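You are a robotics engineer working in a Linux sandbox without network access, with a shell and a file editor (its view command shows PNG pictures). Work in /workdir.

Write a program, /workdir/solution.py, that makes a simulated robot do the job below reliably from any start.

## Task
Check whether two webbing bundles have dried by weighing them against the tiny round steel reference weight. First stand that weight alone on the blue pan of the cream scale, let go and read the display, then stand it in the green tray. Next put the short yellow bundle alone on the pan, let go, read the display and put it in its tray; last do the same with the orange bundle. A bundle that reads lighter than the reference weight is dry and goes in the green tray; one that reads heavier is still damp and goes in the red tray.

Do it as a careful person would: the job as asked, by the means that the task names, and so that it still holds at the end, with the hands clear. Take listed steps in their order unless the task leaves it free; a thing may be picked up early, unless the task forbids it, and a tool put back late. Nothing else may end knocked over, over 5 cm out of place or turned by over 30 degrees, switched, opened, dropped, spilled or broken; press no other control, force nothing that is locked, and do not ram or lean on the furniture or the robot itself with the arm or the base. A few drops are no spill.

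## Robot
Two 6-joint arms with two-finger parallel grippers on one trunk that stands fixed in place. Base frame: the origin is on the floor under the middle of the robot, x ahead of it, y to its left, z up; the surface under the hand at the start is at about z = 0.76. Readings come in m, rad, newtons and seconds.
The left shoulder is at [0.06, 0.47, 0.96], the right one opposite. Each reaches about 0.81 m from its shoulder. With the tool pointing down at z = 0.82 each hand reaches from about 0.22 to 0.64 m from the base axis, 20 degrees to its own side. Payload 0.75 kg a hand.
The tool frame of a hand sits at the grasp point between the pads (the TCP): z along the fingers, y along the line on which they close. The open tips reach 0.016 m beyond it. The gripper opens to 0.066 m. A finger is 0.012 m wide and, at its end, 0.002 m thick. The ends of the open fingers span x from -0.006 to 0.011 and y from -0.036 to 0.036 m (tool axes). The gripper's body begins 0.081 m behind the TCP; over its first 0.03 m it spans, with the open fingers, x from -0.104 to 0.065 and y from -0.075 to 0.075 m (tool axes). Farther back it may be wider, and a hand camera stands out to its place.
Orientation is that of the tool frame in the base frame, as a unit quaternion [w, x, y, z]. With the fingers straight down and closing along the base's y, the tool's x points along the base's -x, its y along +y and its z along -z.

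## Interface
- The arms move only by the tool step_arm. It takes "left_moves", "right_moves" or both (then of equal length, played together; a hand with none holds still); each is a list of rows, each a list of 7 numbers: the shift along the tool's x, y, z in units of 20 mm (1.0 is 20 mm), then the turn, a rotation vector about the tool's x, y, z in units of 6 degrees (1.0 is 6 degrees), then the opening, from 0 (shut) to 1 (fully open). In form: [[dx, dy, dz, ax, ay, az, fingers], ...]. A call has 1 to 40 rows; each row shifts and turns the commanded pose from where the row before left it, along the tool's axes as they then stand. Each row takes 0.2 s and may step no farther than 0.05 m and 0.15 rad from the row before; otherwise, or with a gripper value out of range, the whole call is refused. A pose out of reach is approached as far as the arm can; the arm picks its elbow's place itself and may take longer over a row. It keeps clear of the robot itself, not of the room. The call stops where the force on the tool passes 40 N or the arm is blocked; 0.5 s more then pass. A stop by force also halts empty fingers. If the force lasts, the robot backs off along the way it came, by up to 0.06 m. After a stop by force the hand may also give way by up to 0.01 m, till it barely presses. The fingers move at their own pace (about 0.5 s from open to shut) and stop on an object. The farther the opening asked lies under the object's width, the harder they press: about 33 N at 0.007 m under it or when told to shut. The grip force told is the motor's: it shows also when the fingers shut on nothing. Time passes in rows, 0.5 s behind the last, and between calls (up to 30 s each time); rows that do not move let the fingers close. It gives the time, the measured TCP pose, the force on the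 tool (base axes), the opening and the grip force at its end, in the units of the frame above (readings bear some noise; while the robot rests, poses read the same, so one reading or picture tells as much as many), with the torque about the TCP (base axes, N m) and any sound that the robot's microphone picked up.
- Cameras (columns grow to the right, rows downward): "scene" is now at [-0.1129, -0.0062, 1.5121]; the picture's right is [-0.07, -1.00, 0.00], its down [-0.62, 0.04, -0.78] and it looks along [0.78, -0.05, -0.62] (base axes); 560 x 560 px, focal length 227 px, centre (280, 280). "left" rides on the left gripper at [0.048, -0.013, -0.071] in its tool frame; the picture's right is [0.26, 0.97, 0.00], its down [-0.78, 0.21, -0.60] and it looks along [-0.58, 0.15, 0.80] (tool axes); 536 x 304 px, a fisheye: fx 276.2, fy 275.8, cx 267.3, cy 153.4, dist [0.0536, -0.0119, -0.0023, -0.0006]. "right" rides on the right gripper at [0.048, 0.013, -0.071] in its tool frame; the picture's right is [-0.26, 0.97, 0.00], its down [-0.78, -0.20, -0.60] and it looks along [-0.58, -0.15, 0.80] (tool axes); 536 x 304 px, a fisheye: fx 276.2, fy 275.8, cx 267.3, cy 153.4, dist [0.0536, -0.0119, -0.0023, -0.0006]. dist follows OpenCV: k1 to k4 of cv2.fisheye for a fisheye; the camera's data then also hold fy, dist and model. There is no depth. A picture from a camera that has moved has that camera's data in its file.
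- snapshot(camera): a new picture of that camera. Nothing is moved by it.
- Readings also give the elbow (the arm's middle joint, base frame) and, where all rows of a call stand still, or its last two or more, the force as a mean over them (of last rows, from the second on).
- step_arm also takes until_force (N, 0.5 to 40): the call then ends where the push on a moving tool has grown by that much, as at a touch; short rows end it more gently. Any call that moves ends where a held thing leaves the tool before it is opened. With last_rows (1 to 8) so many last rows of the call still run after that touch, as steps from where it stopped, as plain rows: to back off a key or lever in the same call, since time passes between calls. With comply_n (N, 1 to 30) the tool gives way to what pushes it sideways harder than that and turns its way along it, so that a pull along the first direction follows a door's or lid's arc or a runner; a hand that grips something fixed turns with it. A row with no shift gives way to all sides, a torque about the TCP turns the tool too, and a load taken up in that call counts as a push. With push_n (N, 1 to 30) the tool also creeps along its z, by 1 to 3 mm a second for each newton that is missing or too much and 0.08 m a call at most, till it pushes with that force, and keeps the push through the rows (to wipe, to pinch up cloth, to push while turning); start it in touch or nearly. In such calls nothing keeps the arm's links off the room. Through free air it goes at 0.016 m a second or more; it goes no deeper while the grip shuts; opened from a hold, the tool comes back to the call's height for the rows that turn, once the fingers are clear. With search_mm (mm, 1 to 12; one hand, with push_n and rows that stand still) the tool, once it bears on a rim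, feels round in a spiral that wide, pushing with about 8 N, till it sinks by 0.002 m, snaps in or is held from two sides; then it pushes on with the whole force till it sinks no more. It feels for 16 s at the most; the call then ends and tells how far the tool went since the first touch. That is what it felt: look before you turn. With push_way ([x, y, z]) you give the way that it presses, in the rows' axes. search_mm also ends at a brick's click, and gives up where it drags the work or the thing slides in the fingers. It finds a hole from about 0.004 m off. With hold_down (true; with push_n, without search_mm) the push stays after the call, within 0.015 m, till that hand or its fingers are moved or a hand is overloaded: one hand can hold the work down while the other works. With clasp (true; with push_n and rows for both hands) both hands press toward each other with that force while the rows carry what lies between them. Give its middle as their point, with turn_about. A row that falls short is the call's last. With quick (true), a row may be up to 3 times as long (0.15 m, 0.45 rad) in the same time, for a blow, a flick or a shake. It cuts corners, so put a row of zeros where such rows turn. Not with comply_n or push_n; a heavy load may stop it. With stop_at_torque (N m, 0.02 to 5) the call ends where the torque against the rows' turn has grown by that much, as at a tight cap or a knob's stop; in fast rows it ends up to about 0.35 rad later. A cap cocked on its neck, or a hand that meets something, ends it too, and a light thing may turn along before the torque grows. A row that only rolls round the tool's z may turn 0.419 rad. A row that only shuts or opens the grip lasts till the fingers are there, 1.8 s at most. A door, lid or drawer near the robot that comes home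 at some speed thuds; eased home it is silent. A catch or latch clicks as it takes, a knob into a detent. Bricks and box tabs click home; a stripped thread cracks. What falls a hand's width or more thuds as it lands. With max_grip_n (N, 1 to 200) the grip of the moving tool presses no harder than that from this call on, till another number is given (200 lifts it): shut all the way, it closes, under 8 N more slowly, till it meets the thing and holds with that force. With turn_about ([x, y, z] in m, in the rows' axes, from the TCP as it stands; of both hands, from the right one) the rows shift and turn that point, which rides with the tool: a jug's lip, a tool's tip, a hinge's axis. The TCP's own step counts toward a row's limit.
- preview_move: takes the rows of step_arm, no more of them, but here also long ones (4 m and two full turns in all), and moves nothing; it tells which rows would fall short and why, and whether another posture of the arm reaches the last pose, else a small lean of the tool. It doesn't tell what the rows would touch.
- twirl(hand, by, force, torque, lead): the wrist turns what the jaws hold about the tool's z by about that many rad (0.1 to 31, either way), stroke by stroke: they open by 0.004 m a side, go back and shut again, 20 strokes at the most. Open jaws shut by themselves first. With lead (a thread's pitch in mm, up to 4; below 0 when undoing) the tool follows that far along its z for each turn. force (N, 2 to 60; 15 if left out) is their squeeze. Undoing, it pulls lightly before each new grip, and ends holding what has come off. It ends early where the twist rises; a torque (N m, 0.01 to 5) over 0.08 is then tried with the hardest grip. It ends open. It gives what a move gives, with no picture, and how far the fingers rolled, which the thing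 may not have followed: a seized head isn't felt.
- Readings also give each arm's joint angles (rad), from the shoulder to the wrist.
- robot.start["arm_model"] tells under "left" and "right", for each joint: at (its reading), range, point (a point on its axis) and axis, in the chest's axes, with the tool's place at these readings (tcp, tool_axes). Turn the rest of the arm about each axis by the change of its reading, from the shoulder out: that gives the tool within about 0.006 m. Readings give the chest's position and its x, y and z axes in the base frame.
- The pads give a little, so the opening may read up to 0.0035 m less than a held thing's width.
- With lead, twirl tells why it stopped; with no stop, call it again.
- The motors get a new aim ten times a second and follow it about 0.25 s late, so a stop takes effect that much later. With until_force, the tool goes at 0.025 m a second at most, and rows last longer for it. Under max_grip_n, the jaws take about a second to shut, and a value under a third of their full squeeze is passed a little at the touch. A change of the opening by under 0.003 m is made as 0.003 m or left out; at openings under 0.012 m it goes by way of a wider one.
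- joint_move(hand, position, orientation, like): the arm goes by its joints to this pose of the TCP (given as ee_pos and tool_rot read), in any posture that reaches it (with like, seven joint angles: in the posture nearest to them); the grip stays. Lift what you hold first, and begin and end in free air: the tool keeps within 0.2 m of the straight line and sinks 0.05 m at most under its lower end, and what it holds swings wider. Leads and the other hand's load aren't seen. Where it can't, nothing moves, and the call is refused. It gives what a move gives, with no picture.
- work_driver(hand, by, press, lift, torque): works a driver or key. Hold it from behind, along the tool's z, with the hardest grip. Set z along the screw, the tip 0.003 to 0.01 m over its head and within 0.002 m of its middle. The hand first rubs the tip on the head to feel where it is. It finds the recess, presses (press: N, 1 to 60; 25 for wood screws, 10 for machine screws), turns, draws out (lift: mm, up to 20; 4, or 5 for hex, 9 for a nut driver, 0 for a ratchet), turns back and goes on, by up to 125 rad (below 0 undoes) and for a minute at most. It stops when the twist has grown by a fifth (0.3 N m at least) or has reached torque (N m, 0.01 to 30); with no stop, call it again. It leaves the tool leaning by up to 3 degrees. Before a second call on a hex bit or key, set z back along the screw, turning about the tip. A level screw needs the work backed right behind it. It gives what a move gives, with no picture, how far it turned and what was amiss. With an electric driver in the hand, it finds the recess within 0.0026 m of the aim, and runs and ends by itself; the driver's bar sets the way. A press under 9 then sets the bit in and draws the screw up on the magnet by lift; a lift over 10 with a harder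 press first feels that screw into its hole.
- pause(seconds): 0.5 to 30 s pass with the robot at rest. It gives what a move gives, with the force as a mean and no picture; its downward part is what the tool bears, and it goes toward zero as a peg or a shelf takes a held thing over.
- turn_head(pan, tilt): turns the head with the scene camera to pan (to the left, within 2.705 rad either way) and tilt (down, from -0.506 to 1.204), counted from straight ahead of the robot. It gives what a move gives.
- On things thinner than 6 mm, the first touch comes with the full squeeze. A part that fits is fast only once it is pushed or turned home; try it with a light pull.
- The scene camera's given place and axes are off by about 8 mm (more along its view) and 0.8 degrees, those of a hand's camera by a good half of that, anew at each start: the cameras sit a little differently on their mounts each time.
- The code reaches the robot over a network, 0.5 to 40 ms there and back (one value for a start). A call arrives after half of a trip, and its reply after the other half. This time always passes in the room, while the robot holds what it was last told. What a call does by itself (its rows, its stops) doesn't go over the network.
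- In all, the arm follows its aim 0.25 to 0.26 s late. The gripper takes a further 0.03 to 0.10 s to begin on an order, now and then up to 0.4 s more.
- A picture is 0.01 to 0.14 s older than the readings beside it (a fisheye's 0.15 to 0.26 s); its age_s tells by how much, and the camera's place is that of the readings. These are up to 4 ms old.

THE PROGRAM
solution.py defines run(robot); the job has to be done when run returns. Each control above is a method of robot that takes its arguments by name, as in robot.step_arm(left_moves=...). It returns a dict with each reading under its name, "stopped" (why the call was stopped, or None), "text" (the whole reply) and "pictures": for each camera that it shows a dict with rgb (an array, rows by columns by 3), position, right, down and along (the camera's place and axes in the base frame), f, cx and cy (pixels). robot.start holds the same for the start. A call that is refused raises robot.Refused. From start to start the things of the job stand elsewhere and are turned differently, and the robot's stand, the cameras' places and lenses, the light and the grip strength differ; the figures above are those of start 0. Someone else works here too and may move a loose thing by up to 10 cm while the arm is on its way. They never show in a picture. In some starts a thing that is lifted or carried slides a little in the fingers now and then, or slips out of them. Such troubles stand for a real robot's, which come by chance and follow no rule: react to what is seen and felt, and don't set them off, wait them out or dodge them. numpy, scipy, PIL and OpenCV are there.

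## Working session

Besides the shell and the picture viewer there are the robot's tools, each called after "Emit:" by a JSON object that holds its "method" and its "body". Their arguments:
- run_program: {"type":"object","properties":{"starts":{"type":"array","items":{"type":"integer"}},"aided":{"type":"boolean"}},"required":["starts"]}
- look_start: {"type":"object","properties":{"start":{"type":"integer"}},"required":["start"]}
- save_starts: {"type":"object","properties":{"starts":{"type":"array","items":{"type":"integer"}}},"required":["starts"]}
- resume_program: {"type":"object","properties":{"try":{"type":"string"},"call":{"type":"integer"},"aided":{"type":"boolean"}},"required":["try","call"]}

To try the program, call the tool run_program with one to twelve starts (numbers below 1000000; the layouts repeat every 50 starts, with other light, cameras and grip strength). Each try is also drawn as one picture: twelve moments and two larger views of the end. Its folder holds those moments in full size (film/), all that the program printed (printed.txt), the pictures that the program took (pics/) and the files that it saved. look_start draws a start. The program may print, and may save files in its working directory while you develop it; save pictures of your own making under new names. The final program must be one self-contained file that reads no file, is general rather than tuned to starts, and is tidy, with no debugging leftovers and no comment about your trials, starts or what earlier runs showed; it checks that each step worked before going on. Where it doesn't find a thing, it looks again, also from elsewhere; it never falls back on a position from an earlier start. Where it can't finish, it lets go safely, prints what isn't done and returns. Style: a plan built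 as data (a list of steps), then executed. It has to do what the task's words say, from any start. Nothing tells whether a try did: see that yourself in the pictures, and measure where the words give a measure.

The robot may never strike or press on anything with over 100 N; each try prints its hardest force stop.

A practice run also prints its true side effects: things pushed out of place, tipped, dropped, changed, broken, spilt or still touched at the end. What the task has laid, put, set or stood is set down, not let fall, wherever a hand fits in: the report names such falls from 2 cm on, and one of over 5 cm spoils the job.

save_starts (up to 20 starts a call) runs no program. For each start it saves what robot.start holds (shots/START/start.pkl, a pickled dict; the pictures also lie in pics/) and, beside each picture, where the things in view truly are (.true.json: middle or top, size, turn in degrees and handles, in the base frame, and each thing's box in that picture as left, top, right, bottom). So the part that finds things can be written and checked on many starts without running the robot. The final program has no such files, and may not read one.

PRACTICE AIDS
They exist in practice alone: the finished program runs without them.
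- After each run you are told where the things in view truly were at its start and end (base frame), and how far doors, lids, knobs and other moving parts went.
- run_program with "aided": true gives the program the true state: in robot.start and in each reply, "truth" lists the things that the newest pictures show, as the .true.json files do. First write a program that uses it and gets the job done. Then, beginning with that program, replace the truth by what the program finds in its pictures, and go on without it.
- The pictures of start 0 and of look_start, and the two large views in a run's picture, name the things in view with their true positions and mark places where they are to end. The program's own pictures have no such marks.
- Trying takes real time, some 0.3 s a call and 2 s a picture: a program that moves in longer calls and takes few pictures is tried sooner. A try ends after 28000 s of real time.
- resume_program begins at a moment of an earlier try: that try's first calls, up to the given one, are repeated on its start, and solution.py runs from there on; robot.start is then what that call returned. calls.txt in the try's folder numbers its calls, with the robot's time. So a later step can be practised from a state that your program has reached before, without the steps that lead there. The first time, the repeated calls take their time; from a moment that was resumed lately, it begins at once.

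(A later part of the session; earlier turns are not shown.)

```bash
cd /workdir && cat src/f_plan.py src/g_arm.py
```

```text
# ------------------------------------------------------------------ choosing grips, spots and viewpoints
# Choices are ranked by a cost: under 1 is easy, 4 is tight, and above HOPELESS is not tried.

HOPELESS = 22.0
_FINGER = finger_points(0.0, 1)
HAND_POINTS = np.vstack([_FINGER, _FINGER * [1, -1, 1]] + [box_edges(*block, 0.016) for block in HAND_BLOCKS])
HAND_SIDES = np.zeros_like(HAND_POINTS)
HAND_SIDES[:len(_FINGER), 1], HAND_SIDES[len(_FINGER):2 * len(_FINGER), 1] = 1, -1


class Grip(NamedTuple):
    hand: str
    tool: np.ndarray  # in the thing's frame
    opening: float
    gap: float  # between each open finger and the thing


def hand_points(opening):
    return HAND_POINTS + np.multiply.outer(opening / 2, HAND_SIDES)


def raised(frames, lift):
    return shift(z=lift) @ frames


def within_reach(hand, tools):
    """Tool frames, drawn toward the shoulder where the arm would be stretched out."""
    wrists = tools[..., :3, 3] - WRIST_TO_TCP * tools[..., :3, 2] - SHOULDER[hand]
    excess = np.maximum(np.linalg.norm(wrists, axis=-1, keepdims=True) - LONGEST_REACH, 0)
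    return shift(*np.moveaxis(-excess * unit(wrists), -1, 0)) @ tools


def strain(hand, tools):
    joints = joints_for(hand, tools)
    return ((np.abs(joints - np.clip(joints, *JOINT_EASE)) / JOINT_GIVE) ** 4).sum(-1)


def crowding(gap, wanted):
    return 4 * (np.maximum(wanted - gap, 0) / wanted) ** 2 + 600 * np.maximum(-gap, 0)


class Room:
    """Everything that stands on the table, as boxes to keep clear of."""

    def __init__(self, belief, clutter, without=()):
        boxes = [(pose, *bounds(size)) for pose, size in clutter]
        if "table" not in without:
            boxes.append((shift(0.8, 0, TABLE_Z - 0.1), *bounds(np.array([1.1, 2.0, 0.1]))))
        for name in SIZE:
            if name in without or not belief.knows(name) or belief.holder[name]:
                continue
            low, high = bounds(SIZE[name])
            if name in TRAYS:
                for wall in np.eye(3, dtype=bool)[:2]:
                    boxes.append((belief.pose(name), low, np.where(wall, low + TRAY_WALL, high)))
                    boxes.append((belief.pose(name), np.where(wall, high - TRAY_WALL, low), high))
            else:
                boxes.append((belief.pose(name), low, high))
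        self.boxes = [(inverse(pose @ shift(*(low + high) / 2)), (high - low) / 2) for pose, low, high in boxes]

    def gap(self, points, enough=0.06):
        """Least distance of each set of points from the boxes; negative inside one."""
        least = np.full(points.shape[:-2], enough)
        flat = points.reshape(-1, 3)
        extent = grid(*zip(flat.min(0), flat.max(0)))
        for into, half in self.boxes:
            corners = placed(into, extent)
            if np.all(corners.min(0) < half + enough) and np.all(corners.max(0) > -half - enough):
                beyond = np.abs(placed(into, points)) - half
                distance = np.linalg.norm(np.maximum(beyond, 0), axis=-1) + np.minimum(beyond.max(-1), 0)
                least = np.minimum(least, distance.min(-1))
        return least


def grip_shapes(name):
    """Ways to hold a thing that points along x: tool frames, openings, gaps and what each costs by itself."""
    _, width, height = SIZE[name]
    if name == "weight":
        options = grid(np.radians([0, 10, 20, 27, 34]), [0.0], [0.0], [0.009, 0.016])
    else:
        options = grid(np.radians(np.arange(-20, 41, 10)), np.radians(span(18, 4.5)), span(0.04, 0.01),
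                       [0.004, 0.007, 0.012] if width < 0.05 else [0.012])
    tilt, roll, offset, gap = options.T
    across = width * np.cos(roll) + (height - 0.004) * np.abs(np.sin(roll))
    opening = np.minimum(across + 2 * gap, FULL_OPENING)
    gap = (opening - across) / 2
    upright = shift(offset, 0, min(height / 2, 0.015)) @ turn("x", roll)
    leaning = turn("y", np.pi - tilt) @ shift(*-PINCH)
    lowest_tip = placed(upright @ leaning, hand_points(opening))[..., 2].min(-1)
    tip_height = (0.006 if name == "weight" else 0.007) - 0.012 * np.abs(roll)
    tools = upright @ shift(z=(tip_height - lowest_tip) / np.cos(roll)) @ leaning
    cost = ((offset * width / 0.0014) ** 2 + (roll / 0.25) ** 2 + (roll / 0.27) ** 6 + 0.4 * (tilt / 0.6) ** 2
            + 1.5 * (0.003 / np.maximum(gap, 1e-4)) ** 2)
    return tools, opening, gap, cost


class Landing:
    """The spots at which a thing can be set down on the scale's pan or in a tray."""

    def __init__(self, belief, clutter, name, place, taker=None):
        on_pan = place == "scale"
        half = PAN_HALF - 0.015 if on_pan else SIZE[place][:2] / 2 - TRAY_WALL
        x, y, yaw = grid(span(half[0], 0.015), span(half[1], 0.015), np.arange(24) * np.pi / 12).T
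        spots = shift(x, y) @ turn("z", yaw)
        edge = (half - np.abs(placed(spots, box_corners(*SIZE[name]))[..., :2])).min((1, 2))
        cost = crowding(edge, 0.03 if on_pan else 0.025)
        if not on_pan and name != LOADS[-1]:
            cost += (1.5 if name == "weight" else 0.4) * np.maximum(1 - np.abs(y) / 0.07, 0) ** 2
        spots = shift(*PAN_MIDDLE if on_pan else (0, 0, TRAY_FLOOR)) @ spots
        self.spots, self.cost = spots[edge > 0.004], cost[edge > 0.004]
        self.poses = belief.pose(place) @ self.spots
        self.room = Room(belief, clutter, without=(name, "table") + ("scale",) * on_pan)
        others = Room(belief, [], without=(name, "table", "scale") + TRAYS)
        self.cost += crowding(others.gap(placed(self.poses, box_edges(*bounds(SIZE[name])))), 0.03)
        if taker:
            tools, _, _, cost = (values[::3] for values in grip_shapes(name))
            tools = np.concatenate([tools, turn("z", np.pi) @ tools])[np.tile(cost, 2) < 3]
            self.cost += np.min([strain(taker, raised(self.poses @ tool, 0.04)) for tool in tools], axis=0)

    def best(self, hand, tool, opening, to_beat=np.inf):
        """Cost and frame (in the place's frame) of the best spot for a thing held with this tool frame."""
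        tools = self.poses @ tool
        cost = self.cost + strain(hand, raised(tools, 0.04))
        order, found = np.argsort(cost), None
        for batch in np.array_split(order, len(order) // 100 + 1):
            if cost[batch[0]] >= to_beat:
                break
            total = cost[batch] + crowding(self.room.gap(placed(tools[batch], hand_points(opening))), 0.028)
            if total.min() < to_beat:
                to_beat, found = total.min(), self.spots[batch[np.argmin(total)]]
        return (np.inf, None) if found is None else (to_beat, found)


def best_grip(belief, clutter, name, landing, hands=HANDS):
    """The grip that serves best both for taking a thing and for landing it, or None."""
    pose = belief.pose(name)
    room = Room(belief, clutter, without=(name, "table") + ("scale",) * int(belief.covers("scale", pose[:3, 3])))
    shapes, opening, gap, own_cost = grip_shapes(name)
    headings = turn("z", np.arange(24) * np.pi / 12 if name == "weight" else np.array([0, np.pi]))
    tools = pose @ headings[:, None] @ shapes
    crowded = np.array([crowding(room.gap(placed(row, hand_points(opening))), 0.016) for row in tools])
    least, best = HOPELESS, None
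    for hand in hands:
        costs = own_cost + crowded + strain(hand, raised(tools, 0.04)) + 0.05 * joints_for(hand, tools)[..., 5] ** 2
        taking = costs.min(0)
        for k in np.argsort(taking):
            if taking[k] + landing.cost.min() >= least:
                break
            cost, spot = landing.best(hand, shapes[k], opening[k], least - taking[k])
            if spot is not None:
                least = taking[k] + cost
                best = Grip(hand, headings[np.argmin(costs[:, k])] @ shapes[k], opening[k], gap[k])
    return best


def viewpoints(belief, clutter, hand, name, target, gaze, like):
    """Tool frames that show a target just above the fingertips: the one most like a given frame, then other ones."""
    heading, tilt = grid(np.arange(24) * np.pi / 12, np.radians([-10, 0, 10, 20, 30])).T
    mount, axes = belief.pose(hand + " camera"), pointing(heading, tilt)
    sight = placed(mount @ turn("x", gaze[1]), np.linspace([0, 0, 0], [0, 0, gaze[0]], 25))
    tools = shift(*(target - placed(axes, sight)[:, -1]).T) @ axes
    cost = (strain(hand, tools) + 0.5 * ((joints_for(hand, tools) - joints_for(hand, like)) ** 2).sum(1)
            + 2 * (tilt - 0.1) ** 2
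            + crowding(Room(belief, clutter).gap(placed(tools, hand_points(FULL_OPENING))), 0.04)
            + crowding(Room(belief, clutter, without=(name, "table")).gap(placed(tools, sight[:-4])), 0.02))
    while cost.min() < HOPELESS:
        best = np.argmin(cost)
        yield tools[best]
        cost += 30 * (np.cos(heading - heading[best]) > 0.8)


# ------------------------------------------------------------------ moving an arm

class Arm:
    """One arm, steered joint by joint so that each joint's friction can be allowed for. All angles are as read."""

    def __init__(self, robot, hand):
        self.robot, self.hand = robot, hand
        self.lag, self.fingers = JOINT_LAG.copy(), FULL_OPENING
        self._note(robot.start)
        self.command = self.joints

    def _note(self, reply):
        axes = Rotation.from_quat(np.roll(reply[self.hand + "_tool_rot"], -1)).as_matrix()
        self.tool = frame(reply[self.hand + "_ee_pos"], axes)
        self.joints, self.opening = joints_for(self.hand, self.tool), reply[self.hand + "_opening"]

    def jump(self, tool):
        """Go to a pose by the robot's own joint move, after which the command is known exactly."""
        orientation = np.roll(Rotation.from_matrix(tool[:3, :3]).as_quat(), 1)
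        self._note(self.robot.joint_move(hand=self.hand, position=tool[:3, 3].tolist(), orientation=orientation.tolist()))
        self.command = joints_for(self.hand, tool)

    def _rows_needed(self, a, b, speed):
        step = step_between(forward(self.hand, a), forward(self.hand, b))
        return int(max(np.linalg.norm(step[:3]) / speed, np.abs(b - a).max() / (4 * speed),
                       np.linalg.norm(step[3:]) / (4 * speed))) + 1

    def _send(self, commands, still=2):
        """Play joint commands as rows. Gives the reason if the arm stopped short."""
        path = [self.command]
        for command in commands:
            path += list(np.linspace(path[-1], command, self._rows_needed(path[-1], command, 0.033) + 1)[1:])
        tools = forward(self.hand, np.array(path + path[-1:] * still))
        units = np.repeat([0.02, np.radians(6)], 3)
        rows = [[*(step_between(a, b) / units).tolist(), float(self.fingers / FULL_OPENING)]
                for a, b in zip(tools, tools[1:])]
        for first in range(0, len(rows), 40):
            reply = self.robot.step_arm(**{self.hand + "_moves": rows[first:first + 40]})
            self._note(reply)
            stopped = reply["stopped"] or ("out of reach" if "out of reach" in reply["text"] else None)
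            if stopped:
                self.command = self.joints
                return stopped
        self.command = path[-1]
        return None

    def follow(self, corners, speed, free=True):
        """Move through joint postures, each joint led by its lag. In free air the lags are learnt on the way."""
        commands, lead, way = [], self.command - corners[0], np.zeros(6)
        for a, b in zip(corners, corners[1:]):
            way = np.clip((b - a) / 0.001, -1, 1)
            wanted = self.lag.mean(0) + way * np.ptp(self.lag, axis=0) / 2
            if np.abs(wanted - lead).max() > 0.008:
                commands.append(a + 0.85 * wanted + 0.15 * self.lag.mean(0))
            lead = wanted
            commands += list(np.linspace(a, b, self._rows_needed(a, b, speed) + 1)[1:] + lead)
        stopped = self._send(commands)
        short = corners[-1] - self.joints
        if free and not stopped and np.abs(short).max() < 0.02:
            self.lag += 0.6 * short * np.array([way == -1, way == 1])
            self.lag = np.sort(np.clip(self.lag, JOINT_LAG - 0.018, JOINT_LAG + 0.018), axis=0)
        return stopped

    def relax(self):
        """Stay in place and stop pushing."""
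        return self._send([self.joints + self.lag.mean(0)], still=1)

    def set_fingers(self, opening):
        self.fingers = opening
        return self._send([], still=6)
```

```bash
cd /workdir && cat src/h_job.py; cat devlog.py; cat ed1.py
```

```text
# ------------------------------------------------------------------ the job

class Setback(Exception):
    """Something went amiss that another attempt may put right."""


class Unfinished(Exception):
    """A step cannot be done."""


class Job:
    def __init__(self, robot):
        self.robot = robot
        self.arms = {hand: Arm(robot, hand) for hand in HANDS}
        self.hand, self.parked = "right", set()
        self.belief, self.clutter = Belief(), []
        self.grams, self.homes = {}, {}
        self.held, self.grip = None, None
        for hand, arm in self.arms.items():
            mount = inverse(arm.tool) @ Picture(hand, robot.start["pictures"][hand]).given_pose
            self.belief.reset(hand + " camera", mount, [0.004, 0.004, 0.005, 0.006, 0.006, 0.006])

    # ---- steps of the plan

    def survey(self):
        """Find the scale, the trays and the things, and learn how the hand cameras sit."""
        for hand, arm in self.arms.items():
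            arm.jump(shift(*PARKED[hand]) @ pointing(0, 0))
            self.parked.add(hand)
        for picture in self.overviews():
            if not self.belief.knows("scale"):
                self.belief = find_scale(self.belief, picture) or self.belief
            for name in TRAYS + BUNDLES:
                self.belief = see_box(self.belief, picture, name) or self.belief
            if all(self.belief.knows(name) for name in ("scale",) + TRAYS):
                self.clutter = find_clutter(self.belief, picture)
                break
        else:
            raise Unfinished("the scale or a tray is not to be seen")
        for hand in HANDS:
            self.attempt(self.study_fingers, hand)

    def put(self, name, place, taker=None):
        """Set a thing down on the scale or in a tray; with a taker, so that this hand can reach it there."""
        self.attempt(self.carry, name, place, taker, times=8)
        self.homes[name] = place
        print(f"{name}: set down, {place}")

    def read(self, name):
        self.grams[name] = self.attempt(self.read_scale, name)
        print(f"{name}: reads {self.grams[name]} g")

    def sort(self, name):
        if self.grams[name] == self.grams["weight"]:
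            raise Unfinished(f"{name} reads the same as the reference weight")
        tray = "green" if self.grams[name] < self.grams["weight"] else "red"
        if not best_grip(self.belief, self.clutter, name, Landing(self.belief, self.clutter, name, tray)):
            self.put(name, "scale", taker=self.hand_for(self.position(tray)))
        self.put(name, tray)

    def finish(self):
        """See that everything is still in its tray, and take the hands away."""
        for name in reversed(LOADS):
            self.attempt(self.find, name)
            if not self.belief.covers(self.homes[name], self.position(name)):
                self.put(name, self.homes[name])
        self.attempt(self.park)

    def give_up(self):
        """Set down what is held, where that can be done, and take the hands away."""
        try:
            if self.held:
                self.attempt(self.land, "scale", times=2)
        except Unfinished:
            self.attempt(self.lay_down, 0.4, times=2)
        self.attempt(self.park)

    def attempt(self, action, *arguments, times=3):
        for _ in range(times):
            try:
                return action(*arguments)
            except (Setback, self.robot.Refused) as setback:
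                reason = str(setback)
                print("setback:", reason)
                self.back_off()
        raise Unfinished(reason)

    # ---- moving

    @property
    def arm(self):
        return self.arms[self.hand]

    @property
    def tool(self):
        """Where the tool at work truly is, as far as is known."""
        return forward(self.hand, self.arm.joints + self.belief.joint_errors(self.hand))

    def use(self, hand):
        if hand != self.hand:
            self.park()
            self.hand = hand

    def hand_for(self, position):
        return "left" if position[1] > self.belief.pose("scale")[1, 3] else "right"

    def park(self):
        if self.hand not in self.parked:
            self.travel(shift(*PARKED[self.hand]) @ pointing(0, 0))
            self.parked.add(self.hand)

    def postures(self, tools):
        """The joint readings at which the tool truly has these frames."""
        return joints_for(self.hand, within_reach(self.hand, np.array(tools))) - self.belief.joint_errors(self.hand)

    def drive(self, corners, speed, free=True):
        before = self.arm.joints
        self.parked.discard(self.hand)
        stopped = self.arm.follow(corners, speed, free)
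        travel = np.abs(self.arm.joints - before)
        self.belief.loosen(self.hand, JOINT_PLAY + JOINT_DRIFT * np.minimum(travel + 0.15 * travel.sum(), 1.2))
        self.check_hold()
        if stopped:
            raise Setback(f"the {self.hand} arm stopped: {stopped}")

    def move(self, goal, speed=GENTLE, free=True):
        """Move the tool along a straight line."""
        self.drive(np.vstack([self.arm.joints, self.postures(line(self.tool, goal))]), speed, free)

    def travel(self, goal):
        """Move the tool up, across and down, no higher than it takes to clear everything."""
        start, room, points = self.tool, Room(self.belief, self.clutter), hand_points(FULL_OPENING)
        if self.held:
            points = np.vstack([points, placed(self.belief.pose(self.held), box_edges(*bounds(SIZE[self.held])))])
        for height in np.arange(min(start[2, 3], goal[2, 3]), 1.2, 0.01):
            ends = np.array([raised(end, max(height - end[2, 3], 0)) for end in (start, goal)])
            across = np.linspace(*joints_for(self.hand, within_reach(self.hand, ends)), 40)
            if room.gap(placed(forward(self.hand, across), points)).min() > 0.027:
                break
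        corners = line(start, ends[0]) + [ends[1]] + line(ends[1], goal)
        self.drive(np.vstack([self.arm.joints, self.postures(corners)]), BRISK)

    def back_off(self):
        """Rise out of whatever the hand is in, and take up the command afresh."""
        lift = np.clip(TABLE_Z + 0.16 - self.tool[2, 3], 0.03, 0.08)
        try:
            self.move(raised(self.tool, lift), free=False)
        except (Setback, self.robot.Refused) as setback:
            print("setback:", setback)
        try:
            self.arm.jump(forward(self.hand, self.arm.joints + self.arm.lag.mean(0)))
        except self.robot.Refused as refusal:
            print("setback:", refusal)

    def open_to(self, opening):
        if abs(self.arm.fingers - opening) > 0.001 and self.arm.set_fingers(opening):
            raise Setback("the fingers met something as they moved")

    # ---- looking

    def snapshot(self, camera):
        data = self.robot.snapshot(camera=camera)["pictures"][camera]
        for name in TRAYS + LOADS:
            self.belief.loosen(name, Belief.SLIDING if name == self.held else Belief.CREEPING)
        return Picture(camera, data, self.arm.joints, self.arm.opening)

    def overviews(self):
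        """Pictures of the table from the head, turned a new way for each."""
        for pan, tilt in ((0.0, 0.95), (-0.35, 0.85), (0.35, 0.85)):
            self.park()
            self.robot.turn_head(pan=pan, tilt=tilt)
            self.robot.pause(seconds=0.5)
            yield self.snapshot("scene")

    def look(self, name, search=False, landmarks=TRAYS + BUNDLES):
        """Take a picture with the hand at work and learn from it. Gives the picture if it shows the thing."""
        picture = self.snapshot(self.hand)
        for other in landmarks:
            if other != name and self.belief.knows(other) and other != self.held:
                self.belief = see(self.belief, picture, other, search) or self.belief
        seen = see(self.belief, picture, name, search)
        self.belief = seen or self.belief
        return picture if seen else None

    def position(self, name):
        return self.belief.pose(name)[:3, 3]

    def visit(self, name, count, like=None, spot=None):
        """Take the hand at work to one viewpoint of a thing after another; with a spot, to wide views of that."""
        middle = DISPLAY.mean(0) if name == "scale" else SIZE[name] * [0, 0, 0.6]
        target = placed(self.belief.pose(name), middle[None])[0] if spot is None else spot + middle
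        if like is None:
            like = shift(*target) @ pointing(np.arctan2(*(target - SHOULDER[self.hand])[1::-1]), 0.2)
        gaze = GAZE.get(name, WIDE_GAZE) if spot is None else WIDE_GAZE
        for tool in islice(viewpoints(self.belief, self.clutter, self.hand, name, target, gaze, like), count):
            self.travel(tool)
            self.open_to(FULL_OPENING)
            yield tool

    def study_fingers(self, hand):
        """Learn how a hand's camera sits, from its open fingers against the nearer tray."""
        self.use(hand)
        tray = min(TRAYS, key=lambda name: np.linalg.norm(self.position(name) - SHOULDER[hand]))
        for _ in self.visit(tray, 4):
            picture = self.snapshot(hand)
            studied = see_fingers(self.belief, picture)
            if studied:
                self.belief = see_box(studied, picture, tray) or studied
                return
        raise Setback(f"the {hand} camera does not show its fingers clearly")

    def seen_at_rest(self, name):
        """Look until two pictures running show a thing in the same place."""
        before = None
        for _ in range(6):
            if not self.look(name, search=True):
                return False
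            now = inverse(self.tool) @ self.belief.pose(name)
            if before is not None and not has_moved(name, before, now, 0.003):
                return True
            before = now
            self.robot.pause(seconds=0.6)
        return False

    def inspect(self, name, grip=None):
        """See a thing from close by, where it is believed to be; with a grip, from much the same side."""
        self.use(grip.hand if grip else self.hand_for(self.position(name)))
        like = self.belief.pose(name) @ grip.tool if grip else None
        return any(self.seen_at_rest(name) for _ in self.visit(name, 2, like))

    def leads(self, name, last):
        """Spots to search for a thing: where it was last, what the head camera suggests, and then the whole bench."""
        spots = [] if last is None else [last]
        yield from spots
        for picture in islice(self.overviews(), 2):
            if name == "weight":
                hints = dark_spots(self.belief, self.clutter, picture)[:1]
            else:
                seen = see_box(self.belief, picture, name)
                hints = [seen.pose(name)[:3, 3]] if seen else []
            spots += hints
            yield from hints
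        bench = grid(np.arange(0.35, 0.6, 0.12), np.arange(WORKSPACE[0, 1] + 0.1, WORKSPACE[1, 1], 0.16), [0.0])
        bench[:, 2] = self.belief.level(bench)
        bench = bench[Room(self.belief, self.clutter, without=tuple(SIZE)).gap(bench[:, None] + [0, 0, 0.02]) > 0]
        yield from sorted(bench, key=lambda spot: np.linalg.norm(spot - (spots[0] if spots else self.tool[:3, 3])))

    def find(self, name, grip=None):
        """See a thing from close by: where it is believed to be, or else wherever a search turns it up."""
        last = self.position(name) if self.belief.knows(name) else None
        if last is not None and self.inspect(name, grip):
            return
        self.belief.forget(name)
        for spot in self.leads(name, last):
            self.use(self.hand_for(spot))
            for _ in self.visit(name, 1, spot=spot):
                if self.look(name, search=True) and self.inspect(name):
                    return
            self.belief.forget(name)
        raise Setback(f"{name} is not to be seen")

    def read_scale(self, name):
        """Read the display, with the hand well off the pan, until two readings running agree."""
        for _ in self.visit("scale", 3):
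            before = None
            for _ in range(4):
                self.robot.pause(seconds=1.0)
                picture = self.look("scale", landmarks=())
                grams = read_display(self.belief, picture) if picture else None
                if grams is None:
                    break
                if grams and grams == before:
                    return grams
                before = grams
        self.carry(name, "scale")
        raise Setback("the display shows no steady weight")

    # ---- taking and setting down

    def carry(self, name, place, taker=None):
        if not self.held:
            self.take(name, place, taker)
        self.land(place, taker)
        if not self.look(name):
            self.find(name)
        if not self.belief.covers(place, self.position(name)):
            raise Setback(f"{name} has not come to rest in its place")

    def choose_grip(self, name, place, taker):
        grip = best_grip(self.belief, self.clutter, name, Landing(self.belief, self.clutter, name, place, taker))
        if not grip:
            self.belief.forget(name)
            raise Setback(f"no hand can take {name} from where it lies")
        return grip

    def take(self, name, place, taker):
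        if not self.belief.knows(name):
            self.find(name)
        self.find(name, self.choose_grip(name, place, taker))
        self.grip = grip = self.choose_grip(name, place, taker)
        self.use(grip.hand)
        self.close_in(name, grip)
        self.arm.set_fingers(0.0)
        width = SIZE[name][1]
        if not width - 0.008 < self.arm.opening < width + 0.008:
            self.open_to(grip.opening)
            raise Setback(f"the fingers did not close on {name}")
        self.held = name
        self.belief.reset(name, inverse(self.tool) @ self.belief.pose(name), Belief.SLIDING, holder=self.hand)
        self.move(raised(self.tool, 0.03))

    def close_in(self, name, grip):
        """Come down on a thing in stages, with a look and a correction at each, until it lies between the fingers."""
        planned = self.belief.pose(name)
        tips = placed(grip.tool, hand_points(grip.opening))[:, 2].min()
        hover = SIZE[name][2] - tips + 0.007

        def goal(lift, back=0.0):
            tool = self.belief.pose(name) @ grip.tool
            return shift(*back * unit(tool[:3, 0] * [1, 1, 0])) @ raised(tool, lift)

        def check(landmarks):
            if not self.look(name, landmarks=landmarks) or has_moved(name, planned, self.belief.pose(name), 0.012):
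                raise Setback(f"{name} is no longer where it was")

        self.travel(goal(hover + 0.045, 0.025))
        self.open_to(grip.opening)
        check(TRAYS)
        self.move(goal(hover + 0.015))
        for _ in range(6):
            check(())
            miss = step_between(self.tool, goal(self.tool[2, 3] - goal(0)[2, 3]))
            if (self.tool[2, 3] < goal(hover + 0.005)[2, 3] and abs(miss[0]) < 0.004 and abs(miss[5]) < 0.04
                    and abs(miss[1]) < max(0.35 * grip.gap, 0.0012)):
                break
            self.move(goal(hover))
        for lift in (hover - 0.016, 0.0):
            self.move(goal(lift), free=False)
            if self.tool[2, 3] > goal(lift + 0.006)[2, 3]:
                raise Setback(f"a finger met something on the way down to {name}")

    def check_hold(self):
        if self.held and self.arm.opening < 0.5 * SIZE[self.held][1]:
            name = self.let_go(Belief.SHIFTED)
            raise Setback(f"{name} has slipped out of the fingers")

    def let_go(self, spread):
        """Believe the held thing to rest on whatever lies under it."""
        name, self.held = self.held, None
        pose = self.tool @ self.belief.pose(name)
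        level = self.belief.level(pose[:3, 3])
        self.belief.reset(name, shift(*pose[:2, 3], level) @ turn("z", np.arctan2(pose[1, 0], pose[0, 0])), spread)
        return name

    def land(self, place, taker=None):
        """Carry the held thing over a place, lower it until it rests there, and let go."""
        name = self.held
        self.look(name, landmarks=())
        landing = Landing(self.belief, self.clutter, name, place, taker)
        cost, spot = landing.best(self.hand, inverse(self.belief.pose(name)), self.grip.opening)

        def goal(lift):
            return raised(self.belief.pose(place) @ spot @ inverse(self.belief.pose(name)), lift)

        self.travel(goal(0.035 if place == "scale" else 0.09))
        self.look(name, landmarks=TRAYS)
        self.move(goal(0.02))
        self.lay_down(0.045)

    def lay_down(self, depth):
        """Lower the held thing in short steps until the tool no longer follows, then open and rise."""
        start, read = self.tool, self.arm.tool[2, 3]
        steps = self.postures([raised(start, -drop) for drop in np.arange(0, depth, 0.004)])
        for k in range(1, len(steps)):
            self.drive(steps[k - 1:k + 1], GENTLE, free=False)
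            if self.arm.tool[2, 3] - (read - 0.004 * k) > 0.0055:
                break
        else:
            raise Setback(f"{self.held} did not come to rest")
        self.arm.relax()
        name = self.let_go(Belief.SETTLED)
        self.open_to(self.grip.opening)
        self.move(raised(self.tool, SIZE[name][2] + 0.01))


def line(start, goal):
    """Frames along the straight line from one frame to another, without the first."""
    step = step_between(start, goal)
    if np.abs(step).max() < 1e-6:
        return [goal]
    count = int(np.linalg.norm(step[:3]) / 0.03) + 1
    return [start @ nudge(step * k / count) for k in range(1, count + 1)]


def has_moved(name, before, after, tolerance):
    """Whether a thing's middle or ends lie elsewhere; a bundle is the same either way round."""
    ends = np.outer([-0.5, 0.5], [0.0 if name == "weight" else SIZE[name][0], 0, 0])
    a, b = placed(before, ends), placed(after, ends)
    return min(np.linalg.norm(a - b, axis=1).max(), np.linalg.norm(a - b[::-1], axis=1).max()) > tolerance


def run(robot):
    job = Job(robot)
    for number, (action, *arguments) in enumerate(PLAN):
        try:
            getattr(job, action)(*arguments)
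        except (Unfinished, Setback, robot.Refused) as reason:
            print(f"Stopped: {reason}. Not done:", "; ".join(" ".join(step) for step in PLAN[number:]))
            try:
                job.give_up()
            except Unfinished as reason:
                print(f"The hands could not be taken away: {reason}")
            return
    print("Done:", ", ".join(f"{name} in the {tray} tray" for name, tray in job.homes.items()))
import main, pickle, copy, time, traceback, numpy as np
from main import *
np.set_printoptions(suppress=True,precision=3,linewidth=200)
def descr(T):
    x=-T[:3,0]; h=np.arctan2(x[1],x[0]); l=(turn('z',-h)@T)[:3,2]
    return '%s h%.0f t%.0f r%.0f'%(T[:3,3],np.degrees(h),np.degrees(np.arctan2(l[0],-l[2])),np.degrees(np.arcsin(T[2,1])))
def bare(p):
    q=copy.copy(p); q.__dict__={k:v for k,v in p.__dict__.items() if k not in('smooth','hsv','_gradients','edge_field')}; return q
def I(v): return '['+' '.join('%.1f'%x for x in v)+']'
class Spy:
    def __init__(s,r): s.r=r; s.n=0; s.last=r.start; s.truth=r.start.get('truth'); s.reading=r.start; s.moves=[]
    def __getattr__(s,k):
        f=getattr(s.r,k)
        if k in('start','Refused'): return f
        def g(**kw):
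            s.n+=1; out=f(**kw); s.last=out
            if 'left_ee_pos' in out: s.reading=out
            if k=='snapshot': s.truth=out.get('truth')
            if k in('step_arm','joint_move','pause'):
                s.moves.append((s.n,k,{a:b for a,b in out.items() if a not in('pictures','truth')}))
                extra=[l for l in out['text'].split('\n') if any(w in l.lower() for w in('sound','heard','thud','reach','stop','slid','slip'))]
                if out['stopped'] or extra: print('   !!',s.n,out['stopped'],extra)
            return out
        return g
def true_of(T,n):
    for t in T or []:
        if n=='weight' and t['name']=='check weight' or t['name']=='webbing bundle' and n in BUNDLES and abs(t['size'][0]-SIZE[n][0])<1e-3 and t['size'][2]<.035: return t
def run(robot,job_class=None):
    spy=Spy(robot); log=[]; J=main.Job
    def wrap(name,after=None,before=None):
        f=getattr(J,name); f=getattr(f,'orig',f)
        def g(self,*a,**k):
            c=before(self,*a,**k) if before else None
            try: r=f(self,*a,**k)
            except Setback: 
                if name in('move','travel'): after(self,None,c,*a,**k)
                raise
            if after: after(self,r,c,*a,**k)
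            return r
        g.orig=f; setattr(J,name,g)
    def moved(tag):
        def f(self,r,c,goal,*a,**k):
            d=step_between(goal,self.tool); w=(self.tool[:3,3]-goal[:3,3])*1e3
            print(' #%d %s %s %s err %s rot %s F%s op%.1f'%(spy.n,self.hand[0],tag,descr(goal),I(w),I(np.degrees(d[3:])),I(spy.reading[self.hand+'_contact_force']),self.arm.opening*1e3))
        return f
    wrap('move',moved('move')); wrap('travel',moved('trav'))
    def snapped(self,p,c,cam): log.append(dict(n=spy.n,p=bare(p),b0=self.belief.copy(),truth=spy.truth,held=self.held,name=None,ok=None,b=None,crates=self.clutter,t=spy.reading['time']))
    wrap('snapshot',snapped)
    def pre(self,name,*a,**k):
        main.DEBUG.clear(); return (self.tool,self.belief.pose(name) if self.belief.knows(name) else np.eye(4),time.process_time())
    def looked(self,r,c,name,*a,**k):
        e=log[-1]; e.update(name=name,ok=r is not None,b=self.belief.copy()); P=self.belief.pose(name) if self.belief.knows(name) else np.eye(4); s=''
        if self.held==name: rel=step_between(c[1],P); P=self.tool@P
        else: rel=step_between(inverse(c[0])@c[1],inverse(self.tool)@P)
        t=true_of(spy.truth,name)
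        if t: s='true-err %s z%.3f'%(I((placed(P,(SIZE[name]*[0,0,.5])[None])[0]-t['centre'])*1e3),t['centre'][2])+('' if name=='weight' else ' %.1f'%((np.degrees(np.arctan2(P[1,0],P[0,0]))-t['yaw']+90)%180-90))
        print(' #%d   look%d %s %s change %s %s %s %s %.1fs'%(spy.n,len(log)-1,name,'ok' if r else 'FAIL',I(rel[:3]*1e3),I(np.degrees(rel[3:])),s,main.DEBUG[-3:] or '',time.process_time()-c[2]))
    wrap('look',looked,pre)
    wrap('choose_grip',lambda self,g,c,name,*a: print(' grip',name,g.hand,descr(self.belief.pose(name)@g.tool),'op%.0f gap%.0f off%.0f'%(g.opening*1e3,g.gap*1e3,g.tool[0,3]*1e3)))
    def surveyed(self,r,c):
        print(' survey',{n:I(self.belief.pose(n)[:2,3]*1e3) for n in SIZE if self.belief.knows(n)},[(I((p[:2,3]-s[:2]/2)*1e3),I((p[:2,3]+s[:2]/2)*1e3)) for p,s in self.clutter])
    wrap('survey',surveyed)
    wrap('let_go',lambda self,r,c,*a: print(' #%d let go'%spy.n,descr(self.tool),'thing',(self.tool@c)[:3,3],'tilt %.1f'%np.degrees(np.arccos(min(1,(self.tool@c)[2,2])))),lambda self,*a:self.belief.pose(self.held))
    arm=[]; F=getattr(Arm.follow,'orig',Arm.follow)
    def follow(self,corners,speed,free=True):
        lag=self.lag.copy(); r=F(self,corners,speed,free); arm.append(dict(n=spy.n,hand=self.hand,corners=np.array(corners),speed=speed,free=free,lag=lag,command=self.command,joints=self.joints,opening=self.opening,stopped=r)); return r
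    follow.orig=F; Arm.follow=follow
    try: main.run(spy)
    finally: pickle.dump(log,open('log.pkl','wb')); pickle.dump((arm,spy.moves),open('arm.pkl','wb')); print('calls',spy.n,'pictures',len(log),'time',spy.reading['time'])
import re
def sub(f,a,b,n=1):
    s=open('src/'+f).read(); assert s.count(a)>=1,(f,a); assert n==0 or s.count(a)==n,(f,a,s.count(a)); open('src/'+f,'w').write(s.replace(a,b))
def between(f,a,b,new):
    s=open('src/'+f).read(); i=s.index(a); j=s.index(b,i+1) if b else len(s); open('src/'+f,'w').write(s[:i]+new+s[j:])
```

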